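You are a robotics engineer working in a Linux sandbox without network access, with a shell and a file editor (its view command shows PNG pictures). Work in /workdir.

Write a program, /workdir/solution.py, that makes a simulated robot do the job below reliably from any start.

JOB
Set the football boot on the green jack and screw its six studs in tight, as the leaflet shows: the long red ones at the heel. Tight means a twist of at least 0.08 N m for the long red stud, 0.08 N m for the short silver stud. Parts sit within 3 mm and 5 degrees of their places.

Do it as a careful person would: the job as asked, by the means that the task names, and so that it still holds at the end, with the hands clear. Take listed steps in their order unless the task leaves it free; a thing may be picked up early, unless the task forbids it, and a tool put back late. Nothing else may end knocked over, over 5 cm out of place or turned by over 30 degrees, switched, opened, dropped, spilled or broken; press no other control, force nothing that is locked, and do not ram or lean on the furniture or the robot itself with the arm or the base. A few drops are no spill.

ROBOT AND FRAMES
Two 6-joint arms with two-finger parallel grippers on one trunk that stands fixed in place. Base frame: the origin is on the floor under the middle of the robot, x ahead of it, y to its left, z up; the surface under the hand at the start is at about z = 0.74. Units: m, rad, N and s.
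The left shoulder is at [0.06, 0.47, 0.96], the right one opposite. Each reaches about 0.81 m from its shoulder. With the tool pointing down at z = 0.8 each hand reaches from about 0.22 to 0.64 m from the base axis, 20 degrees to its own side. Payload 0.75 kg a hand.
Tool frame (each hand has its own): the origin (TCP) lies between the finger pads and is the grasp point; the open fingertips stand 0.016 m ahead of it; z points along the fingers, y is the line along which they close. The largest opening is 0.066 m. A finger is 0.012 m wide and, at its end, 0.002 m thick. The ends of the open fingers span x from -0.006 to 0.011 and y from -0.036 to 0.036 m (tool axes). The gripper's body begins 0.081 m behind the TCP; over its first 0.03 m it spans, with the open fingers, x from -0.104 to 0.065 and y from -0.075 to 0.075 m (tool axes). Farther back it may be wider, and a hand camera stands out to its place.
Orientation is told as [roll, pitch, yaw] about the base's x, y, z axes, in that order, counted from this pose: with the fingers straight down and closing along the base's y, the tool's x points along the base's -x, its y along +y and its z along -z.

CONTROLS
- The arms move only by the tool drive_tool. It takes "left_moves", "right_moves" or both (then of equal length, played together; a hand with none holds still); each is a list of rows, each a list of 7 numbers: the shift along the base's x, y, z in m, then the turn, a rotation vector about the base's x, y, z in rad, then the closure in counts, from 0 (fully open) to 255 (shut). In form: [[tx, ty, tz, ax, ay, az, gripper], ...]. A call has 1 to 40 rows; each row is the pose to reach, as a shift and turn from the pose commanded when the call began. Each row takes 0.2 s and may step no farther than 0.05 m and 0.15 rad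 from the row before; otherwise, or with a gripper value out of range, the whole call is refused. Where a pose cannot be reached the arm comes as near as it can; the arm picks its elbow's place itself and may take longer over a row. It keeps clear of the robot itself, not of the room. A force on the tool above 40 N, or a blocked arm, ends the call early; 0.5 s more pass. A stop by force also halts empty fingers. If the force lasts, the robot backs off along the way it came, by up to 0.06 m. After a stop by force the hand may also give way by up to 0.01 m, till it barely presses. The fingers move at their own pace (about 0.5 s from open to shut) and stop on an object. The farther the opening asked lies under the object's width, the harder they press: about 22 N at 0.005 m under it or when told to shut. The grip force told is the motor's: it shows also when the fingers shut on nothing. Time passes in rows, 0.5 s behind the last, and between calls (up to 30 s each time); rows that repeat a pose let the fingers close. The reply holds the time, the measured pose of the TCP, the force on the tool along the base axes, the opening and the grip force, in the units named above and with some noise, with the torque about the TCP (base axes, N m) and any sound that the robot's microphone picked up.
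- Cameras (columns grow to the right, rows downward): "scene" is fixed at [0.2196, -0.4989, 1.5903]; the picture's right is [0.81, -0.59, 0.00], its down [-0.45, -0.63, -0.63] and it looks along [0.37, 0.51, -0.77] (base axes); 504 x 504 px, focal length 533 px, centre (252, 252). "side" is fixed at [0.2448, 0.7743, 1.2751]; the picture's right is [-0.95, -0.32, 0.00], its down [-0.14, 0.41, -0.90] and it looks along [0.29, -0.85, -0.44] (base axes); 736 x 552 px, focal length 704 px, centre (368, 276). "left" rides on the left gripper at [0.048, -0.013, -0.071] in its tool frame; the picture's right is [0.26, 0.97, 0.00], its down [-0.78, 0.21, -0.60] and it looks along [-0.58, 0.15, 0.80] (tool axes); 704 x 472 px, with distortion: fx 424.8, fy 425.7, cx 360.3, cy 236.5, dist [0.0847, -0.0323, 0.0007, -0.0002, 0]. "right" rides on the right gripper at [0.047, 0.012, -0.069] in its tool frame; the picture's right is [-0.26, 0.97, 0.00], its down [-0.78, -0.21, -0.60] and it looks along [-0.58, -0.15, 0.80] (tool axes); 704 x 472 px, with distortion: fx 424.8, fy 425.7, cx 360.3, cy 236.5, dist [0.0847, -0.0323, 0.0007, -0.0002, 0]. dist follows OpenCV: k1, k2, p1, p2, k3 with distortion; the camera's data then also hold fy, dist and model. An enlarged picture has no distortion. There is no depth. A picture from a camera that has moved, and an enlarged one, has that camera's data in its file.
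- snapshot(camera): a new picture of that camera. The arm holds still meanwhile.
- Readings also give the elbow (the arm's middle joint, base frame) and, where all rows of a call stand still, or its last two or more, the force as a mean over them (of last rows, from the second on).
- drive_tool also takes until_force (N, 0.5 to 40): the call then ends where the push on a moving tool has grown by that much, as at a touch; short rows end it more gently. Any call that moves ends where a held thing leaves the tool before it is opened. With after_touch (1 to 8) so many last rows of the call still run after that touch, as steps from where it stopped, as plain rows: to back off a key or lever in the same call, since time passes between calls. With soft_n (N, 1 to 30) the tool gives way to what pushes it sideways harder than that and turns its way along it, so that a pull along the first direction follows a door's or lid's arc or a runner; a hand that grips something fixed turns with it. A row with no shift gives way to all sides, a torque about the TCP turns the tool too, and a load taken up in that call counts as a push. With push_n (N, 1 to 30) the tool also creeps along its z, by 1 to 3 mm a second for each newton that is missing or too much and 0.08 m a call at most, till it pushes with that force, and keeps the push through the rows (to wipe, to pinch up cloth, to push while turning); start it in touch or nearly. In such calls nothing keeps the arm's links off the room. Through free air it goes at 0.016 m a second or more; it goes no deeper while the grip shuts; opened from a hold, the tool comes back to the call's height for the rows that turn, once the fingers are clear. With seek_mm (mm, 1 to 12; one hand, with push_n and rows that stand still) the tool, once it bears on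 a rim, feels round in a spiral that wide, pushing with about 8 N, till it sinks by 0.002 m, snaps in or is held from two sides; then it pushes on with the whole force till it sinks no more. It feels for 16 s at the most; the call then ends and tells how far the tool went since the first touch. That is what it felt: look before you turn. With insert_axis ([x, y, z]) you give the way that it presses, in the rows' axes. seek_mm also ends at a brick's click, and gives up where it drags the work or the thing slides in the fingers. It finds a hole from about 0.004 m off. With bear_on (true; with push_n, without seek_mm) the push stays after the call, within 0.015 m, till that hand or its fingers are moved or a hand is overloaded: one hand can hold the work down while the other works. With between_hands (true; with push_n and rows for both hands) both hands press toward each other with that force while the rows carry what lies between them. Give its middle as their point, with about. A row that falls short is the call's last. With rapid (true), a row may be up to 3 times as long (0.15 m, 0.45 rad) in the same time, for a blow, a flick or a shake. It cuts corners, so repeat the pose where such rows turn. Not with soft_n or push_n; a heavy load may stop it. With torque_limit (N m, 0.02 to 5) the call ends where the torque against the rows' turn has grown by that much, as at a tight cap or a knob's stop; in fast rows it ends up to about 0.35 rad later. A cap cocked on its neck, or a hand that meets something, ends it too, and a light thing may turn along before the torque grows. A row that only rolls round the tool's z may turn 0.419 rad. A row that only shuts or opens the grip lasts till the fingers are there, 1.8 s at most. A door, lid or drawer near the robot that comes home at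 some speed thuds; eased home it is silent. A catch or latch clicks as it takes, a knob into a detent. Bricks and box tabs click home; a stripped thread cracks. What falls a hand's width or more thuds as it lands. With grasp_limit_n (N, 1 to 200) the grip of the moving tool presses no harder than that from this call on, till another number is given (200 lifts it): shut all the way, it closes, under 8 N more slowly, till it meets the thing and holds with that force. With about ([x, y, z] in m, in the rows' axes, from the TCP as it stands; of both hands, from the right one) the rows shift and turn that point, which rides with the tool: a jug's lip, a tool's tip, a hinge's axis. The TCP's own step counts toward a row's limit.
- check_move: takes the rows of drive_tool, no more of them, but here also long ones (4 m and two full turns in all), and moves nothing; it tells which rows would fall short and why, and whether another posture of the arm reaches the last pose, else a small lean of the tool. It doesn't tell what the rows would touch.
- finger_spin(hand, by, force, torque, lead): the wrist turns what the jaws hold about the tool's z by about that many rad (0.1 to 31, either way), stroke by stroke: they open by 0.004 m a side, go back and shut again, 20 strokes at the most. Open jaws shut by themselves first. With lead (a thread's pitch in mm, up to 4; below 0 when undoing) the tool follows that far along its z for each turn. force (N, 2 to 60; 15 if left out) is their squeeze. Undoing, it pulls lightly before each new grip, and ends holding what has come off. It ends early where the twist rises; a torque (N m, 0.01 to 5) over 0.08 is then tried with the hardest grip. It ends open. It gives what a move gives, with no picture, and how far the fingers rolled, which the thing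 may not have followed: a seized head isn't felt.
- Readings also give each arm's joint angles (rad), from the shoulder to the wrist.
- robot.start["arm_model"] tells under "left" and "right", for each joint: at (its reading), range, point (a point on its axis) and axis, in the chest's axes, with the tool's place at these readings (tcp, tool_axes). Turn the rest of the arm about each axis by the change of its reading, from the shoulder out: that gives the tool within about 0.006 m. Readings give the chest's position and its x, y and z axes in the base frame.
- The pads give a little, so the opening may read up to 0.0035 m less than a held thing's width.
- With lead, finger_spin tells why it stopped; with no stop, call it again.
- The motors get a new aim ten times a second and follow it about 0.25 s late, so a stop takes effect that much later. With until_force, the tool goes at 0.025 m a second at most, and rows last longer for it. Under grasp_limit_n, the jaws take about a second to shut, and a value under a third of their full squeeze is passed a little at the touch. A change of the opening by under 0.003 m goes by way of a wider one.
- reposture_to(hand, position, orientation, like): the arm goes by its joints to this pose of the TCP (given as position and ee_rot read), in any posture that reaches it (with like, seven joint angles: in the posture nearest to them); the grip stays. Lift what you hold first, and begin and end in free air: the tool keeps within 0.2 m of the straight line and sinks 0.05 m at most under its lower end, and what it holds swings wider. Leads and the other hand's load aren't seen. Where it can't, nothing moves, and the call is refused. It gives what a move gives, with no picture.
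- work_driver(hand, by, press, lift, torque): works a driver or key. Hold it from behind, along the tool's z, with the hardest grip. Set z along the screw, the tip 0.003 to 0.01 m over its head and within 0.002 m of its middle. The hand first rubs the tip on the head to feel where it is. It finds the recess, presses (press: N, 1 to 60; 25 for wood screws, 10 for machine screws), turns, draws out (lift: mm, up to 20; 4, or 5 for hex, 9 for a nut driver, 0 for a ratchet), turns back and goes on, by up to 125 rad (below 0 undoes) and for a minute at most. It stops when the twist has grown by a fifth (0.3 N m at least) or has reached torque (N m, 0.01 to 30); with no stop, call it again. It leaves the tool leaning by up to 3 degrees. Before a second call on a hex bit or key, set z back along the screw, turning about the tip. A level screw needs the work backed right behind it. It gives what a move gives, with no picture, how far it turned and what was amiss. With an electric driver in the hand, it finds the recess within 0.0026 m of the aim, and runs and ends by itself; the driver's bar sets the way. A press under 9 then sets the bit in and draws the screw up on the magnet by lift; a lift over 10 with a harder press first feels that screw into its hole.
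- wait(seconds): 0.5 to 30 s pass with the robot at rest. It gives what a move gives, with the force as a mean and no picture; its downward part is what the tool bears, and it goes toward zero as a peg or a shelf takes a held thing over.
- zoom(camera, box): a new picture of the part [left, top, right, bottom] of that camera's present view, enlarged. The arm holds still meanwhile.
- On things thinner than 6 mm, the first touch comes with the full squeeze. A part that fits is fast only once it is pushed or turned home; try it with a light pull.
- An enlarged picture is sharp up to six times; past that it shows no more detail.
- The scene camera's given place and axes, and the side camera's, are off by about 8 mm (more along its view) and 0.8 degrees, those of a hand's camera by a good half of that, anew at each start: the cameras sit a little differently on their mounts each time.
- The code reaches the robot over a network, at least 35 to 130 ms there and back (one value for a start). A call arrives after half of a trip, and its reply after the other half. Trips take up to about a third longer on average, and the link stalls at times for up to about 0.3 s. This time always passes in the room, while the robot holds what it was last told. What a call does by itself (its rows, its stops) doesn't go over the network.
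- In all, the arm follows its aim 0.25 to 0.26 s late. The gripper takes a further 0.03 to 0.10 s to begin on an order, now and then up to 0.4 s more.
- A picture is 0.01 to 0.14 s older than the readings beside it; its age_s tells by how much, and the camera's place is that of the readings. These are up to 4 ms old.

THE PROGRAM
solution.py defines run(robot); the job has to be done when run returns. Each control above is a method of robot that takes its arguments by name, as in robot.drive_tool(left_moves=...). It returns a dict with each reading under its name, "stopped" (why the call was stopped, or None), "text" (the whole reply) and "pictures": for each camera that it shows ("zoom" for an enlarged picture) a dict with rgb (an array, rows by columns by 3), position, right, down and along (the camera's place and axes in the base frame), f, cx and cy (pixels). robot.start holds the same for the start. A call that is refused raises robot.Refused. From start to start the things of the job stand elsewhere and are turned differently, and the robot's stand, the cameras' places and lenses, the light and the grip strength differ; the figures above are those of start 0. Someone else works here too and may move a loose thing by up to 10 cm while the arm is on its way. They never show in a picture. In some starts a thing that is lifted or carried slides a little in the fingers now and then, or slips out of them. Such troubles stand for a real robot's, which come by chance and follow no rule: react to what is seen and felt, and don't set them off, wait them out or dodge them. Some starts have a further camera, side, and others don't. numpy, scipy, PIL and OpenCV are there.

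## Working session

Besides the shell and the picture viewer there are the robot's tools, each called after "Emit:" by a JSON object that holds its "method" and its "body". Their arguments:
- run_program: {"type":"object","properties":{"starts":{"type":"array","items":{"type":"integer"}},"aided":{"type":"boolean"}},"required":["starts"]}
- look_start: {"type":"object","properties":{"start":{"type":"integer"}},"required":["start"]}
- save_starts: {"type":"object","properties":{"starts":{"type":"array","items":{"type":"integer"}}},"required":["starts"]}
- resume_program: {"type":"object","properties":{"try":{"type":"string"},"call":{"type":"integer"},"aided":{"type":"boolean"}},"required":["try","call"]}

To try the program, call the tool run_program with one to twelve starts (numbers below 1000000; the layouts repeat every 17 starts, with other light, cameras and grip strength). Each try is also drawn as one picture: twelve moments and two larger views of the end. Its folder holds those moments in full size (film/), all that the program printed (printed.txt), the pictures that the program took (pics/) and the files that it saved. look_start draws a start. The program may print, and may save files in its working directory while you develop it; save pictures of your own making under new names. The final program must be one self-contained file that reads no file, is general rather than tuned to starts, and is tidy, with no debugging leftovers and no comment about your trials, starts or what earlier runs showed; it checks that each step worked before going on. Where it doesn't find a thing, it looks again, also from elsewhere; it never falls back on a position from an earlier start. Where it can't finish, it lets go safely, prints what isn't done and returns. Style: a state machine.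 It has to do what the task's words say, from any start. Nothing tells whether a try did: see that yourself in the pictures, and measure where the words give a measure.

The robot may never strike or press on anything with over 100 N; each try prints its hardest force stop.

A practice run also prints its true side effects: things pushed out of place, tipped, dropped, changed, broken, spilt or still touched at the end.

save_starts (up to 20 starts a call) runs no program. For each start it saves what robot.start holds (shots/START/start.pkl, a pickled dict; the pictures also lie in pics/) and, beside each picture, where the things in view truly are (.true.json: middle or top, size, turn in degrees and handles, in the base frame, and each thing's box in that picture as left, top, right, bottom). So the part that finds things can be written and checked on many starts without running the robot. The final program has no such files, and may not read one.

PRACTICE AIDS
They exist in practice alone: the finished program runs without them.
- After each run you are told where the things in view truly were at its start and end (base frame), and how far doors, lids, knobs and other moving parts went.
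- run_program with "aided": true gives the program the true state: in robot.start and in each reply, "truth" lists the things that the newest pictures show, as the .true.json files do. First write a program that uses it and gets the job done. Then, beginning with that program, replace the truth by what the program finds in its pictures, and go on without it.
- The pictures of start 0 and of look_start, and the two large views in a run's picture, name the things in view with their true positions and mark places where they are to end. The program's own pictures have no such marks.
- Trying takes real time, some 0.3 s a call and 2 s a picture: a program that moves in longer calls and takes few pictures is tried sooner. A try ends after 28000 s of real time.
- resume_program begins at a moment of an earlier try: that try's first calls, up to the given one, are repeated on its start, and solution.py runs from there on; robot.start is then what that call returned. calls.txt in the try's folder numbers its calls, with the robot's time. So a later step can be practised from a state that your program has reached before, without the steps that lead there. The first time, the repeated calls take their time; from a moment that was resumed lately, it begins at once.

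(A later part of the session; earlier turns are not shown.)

```bash
cd /workdir && wc -l src/*.py && cat build.py
```

```text
  165 src/a_head.py
  326 src/b_arm.py
  528 src/c_see.py
  228 src/d_look.py
  693 src/e_job.py
 1940 total
"""build.py [final] [from=RUN:CALL[:STATE]] [stop=STATE[:N]] [exp=FILE]"""
import sys, glob, pickle, base64, re
opt = dict((a + '=').split('=')[:2] for a in sys.argv[1:])
src = ''.join(open(f).read().rstrip('\n') + '\n\n\n' for f in sorted(glob.glob('/workdir/src/*.py'))).rstrip('\n') + '\n'
if 'final' in opt:
    src = ''.join(l for l in src.splitlines(True) if not l.rstrip().endswith('# dbg'))
else:
    src += open('/workdir/dev/harness.py').read()
    resume = None
    if 'from' in opt:
        run, call, state = (opt['from'] + ':').split(':')[:3]
        cps = pickle.load(open(f'/workdir/runs/{run}/cps.pkl', 'rb'))
        c = [c for c in cps if c[0] == int(call)]
        c = ([x for x in c if x[1] == state] or c)[0]
        G = {'__name__': 'lib'}; exec(open('/workdir/dev/lib.py').read(), G); c = (c[0], c[1], G['refresh'](c[2]))
        resume = (c[0], state or c[1], base64.b64encode(c[2]).decode()); print('resume', run, resume[:2])
    src += f'_RESUME = {resume!r}\n_STOP = {opt.get("stop")!r}\n'
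    if 'exp' in opt: src += open(opt['exp']).read()
compile(src, 'solution.py', 'exec')
open('/workdir/solution.py', 'w').write(src)
```

```bash
cd /workdir && cat src/a_head.py src/b_arm.py
```

```text
"""Sets the football boot on the jack and screws its six studs in.

The jack stands beyond the reach of an upright tool, so the hands lean and turn each stud
about its own axis in strokes of a sixth of a turn. Every picture of a known part also
calibrates the arm that took it. Poses are 4 x 4 matrices; units are m, rad and N.
"""
from contextlib import suppress
from itertools import product

import cv2
import numpy as np
from scipy import ndimage
from scipy.spatial.transform import Rotation

MM = 0.001
DEG = np.pi / 180
X, Y, Z = np.eye(3)
TABLE = 0.74

# Boot frame: y towards the toe, z out of the sole, z = 0 at the sockets' mouths.
SOCKETS = MM * np.array([[-20.5, -86.9, 0], [20.5, -86.9, 0], [-26.0, 26.87, 0],
                         [24.0, 26.87, 0], [-22.14, 76.33, 0], [25.86, 76.33, 0]])
SOCKET_NAMES = 'far heel', 'near heel', 'far ball', 'near ball', 'far toe', 'near toe'
FAR_HEEL, NEAR_HEEL, FAR_BALL, NEAR_BALL, FAR_TOE, NEAR_TOE = range(6)
SOCKET_BORE, SOCKET_RING, SOCKET_BOSS, BOSS_RADIUS = 2.7 * MM, 3.97 * MM, 6.5 * MM, 9.8 * MM
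SOLE_ON_BOARD = TABLE + 130 * MM
SOLE_ON_JACK = 158.8 * MM
SOLE_AREA = 0.0148
BALANCE_EDGE = MM * np.array([-32.3, -11.2, -7])
LAST_HOLE = MM * np.array([0, -82.2, -108])
BOOT_WEIGHT = 3.0
TOE_REST = MM * np.array([0, 76, -36])
ROLL_AXIS, LEVEL = np.array([0, 0.85, 0.527]), 1.6 * DEG

# Jack frame: on the table under the plate's middle, y towards the fork.
PLATE = MM * np.array([44.7, 114.7, 15.55])
PLATE_ROUNDING = 4.55 * MM
BOLTS = np.array([[sx * 32 * MM, sy * 100 * MM, PLATE[2]] for sx in (1, -1) for sy in (1, -1)])
WASHER = 8.08 * MM
PIN_TOP = MM * np.array([0, -82.2, 68.2])
PIN_RADIUS = 4.37 * MM
PIN_AIM = MM * np.array([0.2, 1.6, 0])

# Block frame: the middle of its top, x along it. Stud frame: under the hexagon, x to a flat.
BLOCK_TOP = TABLE + 20 * MM
SEATS = MM * np.array([[x, y, 0] for x in (-50, 0, 50) for y in (-25, 25)])
FLATS = 16 * MM
HEX_HEIGHT = 8 * MM
STUD_HEIGHT = {'silver': 12.7 * MM, 'red': 17.7 * MM}
STUD_MIDDLE = 9 * MM * Z
SHANK_LENGTH = 5 * MM
SHANK_RADIUS = 2.5 * MM
STUD_TIP = -SHANK_LENGTH * Z
PITCH, THREAD_LENGTH = 0.8 * MM, 4.2 * MM

# Hand: the corners of a fingertip's inner face, the finger's edges, and the cameras' mounts.
OPEN = 0.066
TIP_NEAR, TIP_FAR = MM * np.array([8.3, 0, 16.9]), MM * np.array([-1.6, 0, 16.9])
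TIP = (TIP_NEAR + TIP_FAR) / 2
TIP_THICKNESS = 2.15 * MM
OUTER_EDGE, INNER_EDGE = np.array([0.207, 0.417, -1]), np.array([-0.345, 0.092, -1])
MOUNTS = {'left': [0.04823, -0.01276, -0.07021, -0.54403, -0.41814, 1.26401],
          'right': [0.04786, 0.01282, -0.07003, -0.44838, -0.5819, 1.75895]}
ARM_LENGTH, HAND_LENGTH, ELBOW_KINK = 0.606, 0.2, 0.197
EASY_REACH, FULL_REACH = 0.578, 0.597
SHOULDER_LIFTS = 14.2
LEAN, FULL_LEAN = 42 * DEG, 62 * DEG
STROKE, SHORT_STROKE = 60 * DEG, 46 * DEG
ROUND_STUD, CLEAR_OF_STUD = 26 * MM, 34 * MM
BOOT_GAPS, STUD_GAPS = (52 * MM, 65 * MM), (13.8 * MM, 16.5 * MM)

# Covariance of the pose of a part that may have been pushed about on the table.
MOVED = np.diag([0.01, 0.01, 0, 0, 0, 0.1]) ** 2


class Setback(Exception):
    """A step did not work."""


# ---------------------------------------------------------------- geometry

def unit(v):
    return v / np.maximum(np.linalg.norm(v, axis=-1, keepdims=True), 1e-12)


def pose(place=(0, 0, 0), axes=None):
    result = np.eye(4)
    result[:3, 3] = place
    if axes is not None:
        result[:3, :3] = axes
    return result


def turn(vector):
    return cv2.Rodrigues(np.asarray(vector, float))[0]


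def from_vector(v):
    return pose(v[:3], turn(v[3:]))


def to_vector(frame):
    return np.r_[frame[:3, 3], Rotation.from_matrix(frame[:3, :3]).as_rotvec()]


def inverse(frame):
    return pose(-frame[:3, 3] @ frame[:3, :3], frame[:3, :3].T)


def carry(frame, points):
    return np.asarray(points) @ frame[:3, :3].T + frame[:3, 3]


def apart(frame, other, points):
    """The farthest that any of a part's points lies from itself in two poses."""
    return np.linalg.norm(carry(frame, points) - carry(other, points), axis=-1).max()


def heading_of(v):
    return np.arctan2(v[1], v[0])


def wrapped(angle, period=2 * np.pi):
    return (angle + period / 2) % period - period / 2


def tilt_of(frame):
    return np.arccos(np.clip(frame[2, 2], -1, 1))


def leaning(heading, lean):
    """Axes of a tool whose fingers point down and, by the lean, towards the heading."""
    return turn(heading * Z) @ turn(-lean * Y) @ np.diag([-1.0, 1.0, -1.0])


def tool_at(place, axes, point=TIP):
    """Pose of the tool that has one of its points at the given place."""
    return pose(place - axes @ point, axes)


def about(point, vector):
    """A turn about a point."""
    return tool_at(point, turn(vector), point)


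def finger_backs(gap):
    """Points on the outer faces of the fingers."""
    lengths = np.linspace(0, 0.098, 12)[:, None]
    front = TIP_NEAR + (gap / 2 + TIP_THICKNESS) * Y + lengths * OUTER_EDGE
    back = np.c_[(TIP_FAR + lengths * INNER_EDGE)[:, 0], front[:, 1:]]
    return (np.linspace(front, back, 5)[..., None, :] * [[1, 1, 1], [1, -1, 1]]).reshape(-1, 3)


def eased(count):
    return (1 - np.cos(np.pi * np.arange(1, count + 1) / count)) / 2


def between(start, goal, speed, point):
    """Poses, a row apart, that take a point of the tool straight from the start to the goal."""
    start = start @ pose(point)
    step = to_vector(inverse(start) @ goal @ pose(point))
    seconds = max(np.linalg.norm(step[:3]), 0.2 * np.linalg.norm(step[3:])) / speed
    return [start @ from_vector(step * share) @ pose(-point) for share in (0, *eased(int(seconds / 0.2) + 2))]


# ---------------------------------------------------------------- arms

class Link:
    """The robot and its latest readings."""

    def __init__(self, robot):
        self.robot = robot
        self.reading = robot.start

    def call(self, control, **arguments):
        try:
            reply = getattr(self.robot, control)(**arguments)
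        except self.robot.Refused as refusal:
            raise Setback(f'{control} was refused: {refusal}')
        if 'left_position' in reply:
            self.reading = reply
        return reply


class Arm:
    """Kinematics, calibration and friction-compensated motion of one arm."""

    JOINTS = [0, 1, 3, 4, 5, 6]
    # Spread of the calibration: joint offsets, the base's pose and the camera's mount.
    SPREAD = np.r_[0.02, 0.01, 0.01, 0.04, 0.04, 0.04, [0.006] * 3, 0.003, 0.003, 0.001,
                   0.003, 0.003, 0.007, [0.006] * 3]
    STIFFNESS = np.array([120.0, 125.0, 125.0, 42.0, 80.0, 30.0])
    DEAD_BAND = np.array([2.8, 3.0, 7.5, 3.5, 4.5, 4.5]) / 1000
    DEAD_BAND_PER_LOAD = np.array([0, 1.0, 0, 0, 0, 0]) / 1000
    SAG_PER_LOAD = np.array([0, 1.75, 1.6, 7.8, 5.0, 0]) / 1000
    LEAST_TRAVEL = np.array([0.3, 1.5, 1.0, 1.0, 1.0, 1.0]) / 1000
    UNSTEADINESS = np.array([0.3, 0.8, 0.5, 0.5, 0.4, 0.3]) * MM
    LEARNING = np.array([0.12, 0.2, 0.12, 0.06, 0.06, 0.06])
    TRIM_RANGE = np.array([3, 12, 14, 6, 6, 6]) / 1000
    BAND_RANGE = np.array([1.5, 8, 4, 2, 2, 2]) / 1000

    def __init__(self, link, side):
        self.link, self.side = link, side
        model = link.reading['arm_model'][side]
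        chest = pose(link.reading['chest position'], np.array(link.reading['chest axes']).T)
        self.zero = np.array(model['at'])[self.JOINTS]
        self.limits = np.array(model['range'])[self.JOINTS]
        self.points = carry(chest, model['point'])[self.JOINTS]
        self.axes = unit(np.array(model['axis'])[self.JOINTS] @ chest[:3, :3].T)
        tool_axes = Rotation.from_matrix(np.array(model['tool_axes']).T).as_matrix()
        self.rest = chest @ pose(model['tcp'], tool_axes)
        self.shoulder = self.points[1]
        self.outward = np.sign(self.shoulder[1])
        self.lens = Lens(link.reading['pictures'][side])
        self.calibration = np.zeros(18)
        self.reading_offset = np.zeros(3)
        self.commanded = self.read_pose()
        self.adrift = True
        self.opening = OPEN
        self.load = 0.0
        self.point = TIP
        self.usable = np.ones(6)
        self.allowance = np.zeros(3)
        self.trim, self.extra_band = np.zeros((2, 6))

    def read(self, name):
        return np.array(self.link.reading[f'{self.side}_{name}'])

    def read_pose(self):
        axes = Rotation.from_euler('xyz', self.read('ee_rot')).as_matrix() @ leaning(0, 0)
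        return pose(self.read('position'), axes)

    def chain(self, joints):
        """The tool's pose, and a point and the axis of each joint, as the motors have it."""
        frame, points, axes = np.eye(4), [], []
        for point, axis, angle in zip(self.points, self.axes, joints - self.zero):
            points.append(carry(frame, point))
            axes.append(frame[:3, :3] @ axis)
            rotation = turn(axis * angle)
            frame = frame @ pose(point - rotation @ point, rotation)
        return frame @ self.rest, np.array(points), np.array(axes)

    def unchain(self, goal, joints):
        """The joint angles at which the chain ends at the goal; None out of reach."""
        joints = np.array(joints, float)
        for _ in range(40):
            frame, points, axes = self.chain(joints)
            miss = np.r_[goal[:3, 3] - frame[:3, 3], to_vector(goal @ inverse(frame))[3:]]
            if np.abs(miss).max() < 2e-6:
                return joints
            slope = np.vstack([np.cross(axes, frame[:3, 3] - points).T, axes.T])
            step = np.linalg.solve(slope.T @ slope + 1e-7 * np.eye(6), slope.T @ miss)
            joints += step * min(1.0, 0.4 / np.abs(step).max())
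        return None

    def joints(self, read_pose=None):
        """The motors' angles, refined by the finer reading of the tool's pose."""
        coarse = self.read('joint angles')[self.JOINTS]
        if read_pose is None:
            read_pose = pose(self.reading_offset) @ self.read_pose()
        fine = self.unchain(read_pose, coarse)
        return coarse if fine is None else fine

    def base(self):
        return pose(self.shoulder) @ from_vector(self.calibration[6:12]) @ pose(-self.shoulder)

    def mount(self):
        return from_vector(MOUNTS[self.side]) @ from_vector(self.calibration[12:])

    def tool(self, joints=None):
        """Where the tool truly is."""
        joints = self.joints() if joints is None else joints
        return self.base() @ self.chain(joints + self.calibration[:6])[0]

    def stretch(self, goal):
        """How far the wrist is from the shoulder with the tool at the goal."""
        return np.linalg.norm(carry(inverse(self.base()) @ goal, -HAND_LENGTH * Z) - self.shoulder)

    def posture(self, goal):
        """Rough joint angles for a pose, with the elbow up and the wrist bent forwards."""
        wrist = carry(goal, -HAND_LENGTH * Z) - self.shoulder
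        fold = np.arccos(min(np.linalg.norm(wrist) / ARM_LENGTH, 1))
        rise = np.arcsin(unit(wrist)[2])
        joints = np.array([heading_of(wrist) * self.axes[0, 2], np.pi / 2 - rise - fold - ELBOW_KINK,
                           2 * fold + ELBOW_KINK, 0, 0, 0])
        frame, _, axes = self.chain(joints)
        forearm = np.array([np.cross(axes[4], axes[3]), axes[4], axes[3]])
        joints[3:] = Rotation.from_matrix(forearm @ goal[:3, :3] @ frame[:3, :3].T @ forearm.T).as_euler('ZYZ')
        joints[5] *= np.sign(axes[3] @ axes[5])
        return joints

    def solve(self, goal, near=None):
        """The motors' angles that truly bring the tool to the goal; None if there are none."""
        if self.stretch(goal) > FULL_REACH:
            return None
        goal = inverse(self.base()) @ goal
        joints = self.unchain(goal, self.posture(goal) if near is None else near + self.calibration[:6])
        if joints is None:
            return None
        joints -= self.calibration[:6]
        free = np.all((joints > self.limits[:, 0] + 0.06) & (joints < self.limits[:, 1] - 0.11))
        return joints if free and joints[4] > 0.12 else None

    def bearing(self, place):
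        return heading_of(place - self.shoulder)

    def torques(self, joints, push=0.0):
        """What each joint bears of the arm's own weight, and of its load and a downward push."""
        frame, points, axes = self.chain(joints)
        weights = ((2, 11.8, (points[1] + points[2]) / 2), (3, 9.8, (points[2] + points[4]) / 2),
                   (4, 3.9, points[4]), (6, 9.8, carry(frame, [-0.008, 0, -0.11])))
        own = np.zeros(6)
        for count, weight, centre in weights:
            own[:count] -= weight * np.cross(axes[:count], centre - points[:count])[:, 2]
        return own, (push - self.load) * np.cross(axes, carry(frame, TIP) - points)[:, 2]

    def strain(self, joints, weight):
        """What the shoulder bears with a further weight in the hand."""
        return sum(self.torques(joints, -weight))[1]

    def aim(self, joints, sense, push=0.0):
        """The command that brings the joints here, each moving in the given sense."""
        own, outer = self.torques(joints, push)
        band = self.DEAD_BAND + self.DEAD_BAND_PER_LOAD * (np.abs(own) + self.load) + self.extra_band
        return self.chain(joints + sense * band - self.SAG_PER_LOAD * own - outer / self.STIFFNESS + self.trim)[0]

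    def send(self, commands, **options):
        """Plays commanded poses, one a row, splitting steps that are too long."""
        frames, before = [], self.commanded
        for command in commands:
            step = to_vector(inverse(before) @ command)
            parts = int(max(np.linalg.norm(step[:3]) / 0.045, np.linalg.norm(step[3:]) / 0.13)) + 1
            frames += [before @ from_vector(step * (k + 1) / parts) for k in range(parts)]
            before = command
        closure = float(np.clip(255 * (1 - self.opening / OPEN), 0, 255))
        while frames:
            batch, frames = frames[:40], frames[40:]
            rows = [[*(frame[:3, 3] - self.commanded[:3, 3]).tolist(),
                     *to_vector(frame @ inverse(self.commanded))[3:].tolist(), closure]
                    for frame in batch]
            reply = self.link.call('drive_tool', **{f'{self.side}_moves': rows}, **options)
            if reply['stopped']:
                self.commanded, self.adrift = self.read_pose(), True
                raise Setback(reply['stopped'].split(';')[0])
            self.commanded = batch[-1]

    def lead(self, path, push=0.0):
        """The commands that take the joints along a path, each led by its dead band."""
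        path = np.array(path)
        path = np.where(np.ptp(path, axis=0) > self.LEAST_TRAVEL, path, path[0])
        sense, commands = np.zeros(6), []
        for before, joints in zip(path, path[1:]):
            sense = np.clip(sense + (joints - before) / 0.0003, -1, 1)
            commands.append(self.aim(joints, sense, push))
        return commands + commands[-1:] * 2, sense

    def follow(self, path, push=0.0, free=True):
        """Moves through joint angles; long moves in free air teach the dead bands."""
        start = self.joints()
        commands, sense = self.lead([start, *path], push)
        self.send(commands)
        if free:
            taught = (np.abs(sense) == 1) & (sense * (path[-1] - start) > 0.03)
            short = np.clip(path[-1] - self.joints(), -0.008, 0.008) * taught * self.LEARNING
            self.trim = np.clip(self.trim + short, -self.TRIM_RANGE, self.TRIM_RANGE)
            self.extra_band = np.clip(self.extra_band + sense * short, -self.BAND_RANGE, self.BAND_RANGE)

    def plan(self, goals):
        """The joint angles for each of a run of poses."""
        path = [self.joints()]
        for goal in goals:
            path.append(self.solve(goal, path[-1]))
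            if path[-1] is None:
                raise Setback(f'the {self.side} hand cannot reach {goal[:3, 3].round(3)}')
        return path[1:]

    def trace(self, goals, **options):
        """Moves the tool through poses, one a row."""
        self.follow(self.plan(goals), **options)

    def line(self, goal, speed=0.08, **options):
        """Moves the fingertips straight to the goal."""
        self.trace(between(self.tool(), goal, speed, TIP)[1:], **options)

    def swing(self, goal, speed=0.6):
        """Moves to the goal by the joints, never sinking under the lower of the two ends."""
        start, end = self.joints(), self.solve(goal)
        if end is None:
            raise Setback(f'the {self.side} hand cannot reach {goal[:3, 3].round(3)}')
        travel = np.abs((end - start) * [1.5, 1.5, 1.2, 0.7, 0.7, 0.7]).max()
        heights = self.tool(start)[2, 3], goal[2, 3]
        path = []
        for share in eased(int(travel / speed / 0.2) + 3):
            joints = start + share * (end - start)
            place = self.tool(joints)[:3, 3]
            dip = max(0.0, np.interp(share, (0, 1), heights) - place[2])
            joints[1] -= dip / np.linalg.norm((place - self.shoulder)[:2])
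            path.append(joints)
        self.follow(path)

    def miss(self, goal):
        return carry(goal, self.point) - carry(self.tool(), self.point)

    def steps(self, goal):
        """For each choice of joints, their change towards a near goal and the squared miss that it leaves."""
        frame, points, axes = self.chain(self.joints() + self.calibration[:6])
        slope = np.vstack([np.cross(axes, carry(frame, self.point) - points).T, 0.04 * axes.T])
        miss = np.r_[self.miss(goal), 0.04 * to_vector(goal @ inverse(self.tool()))[3:]]
        for used in np.array(list(product((1, 0), repeat=6))) * self.usable:
            if used.any():
                step = np.linalg.lstsq(slope * used, miss, rcond=1e-6)[0] * used
                yield step, np.sum((slope @ step - miss) ** 2)

    def nudge(self, goal):
        """Moves towards a near goal by the fewest joints that will do."""
        start = self.joints()
        step, _ = min(self.steps(goal), key=lambda each: each[1] + np.sum(self.UNSTEADINESS[each[0] != 0] ** 2))
        miss = self.miss(goal)  # dbg
        self.follow([start + share * step for share in eased(int(np.abs(step).max() / 0.01) + 2)])
        note('nudge', miss * 1000, 'step', step * 1000, 'short', (start + step - self.joints()) * 1000)  # dbg

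    def settle(self, goal, across=0.7 * MM, height=MM, tries=8):
        """Nudges until the fingertips rest at the goal; tells whether they do."""
        for left in range(tries, -1, -1):
            miss = self.miss(goal)
            if np.linalg.norm(miss[:2]) < across and abs(miss[2]) < height:
                return True
            if left:
                self.nudge(goal)
        return False

    def glide(self, goals):
        """Moves through poses, allowing for what the arm has lately fallen short."""
        self.send(self.lead(self.plan([pose(self.allowance) @ goal for goal in goals]))[0])

    def allow_for(self, miss):
        self.allowance = self.allowance + miss
        if np.linalg.norm(self.allowance) > 9 * MM:
            self.allowance = np.zeros(3)
            raise Setback(f'something is in the way of the {self.side} hand')

    def arrive(self, goal, rise=6 * MM):
        """Comes down to a near goal with a run-up that stretches the arm, so that no big joint sticks."""
        place, wrist = carry(goal, [self.point, -HAND_LENGTH * Z])
        lever = np.cross(wrist - place, unit(self.shoulder - wrist))
        bend = 5 * MM * lever / (lever @ lever)
        way_in = [pose(share * rise * Z) @ about(place, share * bend) @ goal for share in (1, *(1 - eased(8)))]
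        self.glide(between(pose(-self.allowance) @ self.tool(), way_in[0], 0.03, self.point) + way_in[1:])

    def home_in(self, goal, across, height, tries=6):
        """Arrives again and again, learning the allowance, until the tool rests at the goal."""
        for attempt in range(tries):
            self.arrive(goal)
            miss = self.miss(goal)
            self.allow_for(miss * (0.5 if attempt else 0.8))
            note('arrived', miss * 1000, 'allowance', self.allowance * 1000)  # dbg
            if np.linalg.norm(miss[:2]) < across and abs(miss[2]) < height:
                return True
        return False

    def gap(self):
        return float(self.read('finger_gap'))

    def holds(self, gaps):
        return not self.opening and gaps[0] < self.gap() < gaps[1]

    def grip(self, opening, squeeze=200):
        self.opening = opening
        self.send([self.commanded] * 2, grasp_limit_n=squeeze)
        return self.gap()

    def reposture(self, goal):
        """Goes to a pose by the robot's own means, after which the commanded pose is known exactly."""
        angles = Rotation.from_matrix(goal[:3, :3] @ leaning(0, 0)).as_euler('xyz')
        self.link.call('reposture_to', hand=self.side, position=goal[:3, 3].tolist(), orientation=angles.tolist())
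        self.commanded, self.adrift = goal, False

    def snapshot(self):
        view = View(self.link.call('snapshot', camera=self.side)['pictures'][self.side], self)
        offset = self.chain(view.joints)[0][:3, 3] - self.read('position')
        self.reading_offset = (self.reading_offset + offset) / 2
        return view

    def close_up(self, place, half_height=19 * MM):
        seen = carry(inverse(self.tool() @ self.mount()), place)
        half = np.minimum(half_height * self.lens.focal[1] / seen[2] / self.lens.size[1], 0.5) * self.lens.size
        middle = np.clip(self.lens.pixels(seen), half, self.lens.size - half)
        box = [int(edge) for edge in (*(middle - half), *(middle + half))]
        return CloseUp(View(self.link.call('zoom', camera=self.side, box=box)['pictures']['zoom'], self))
```

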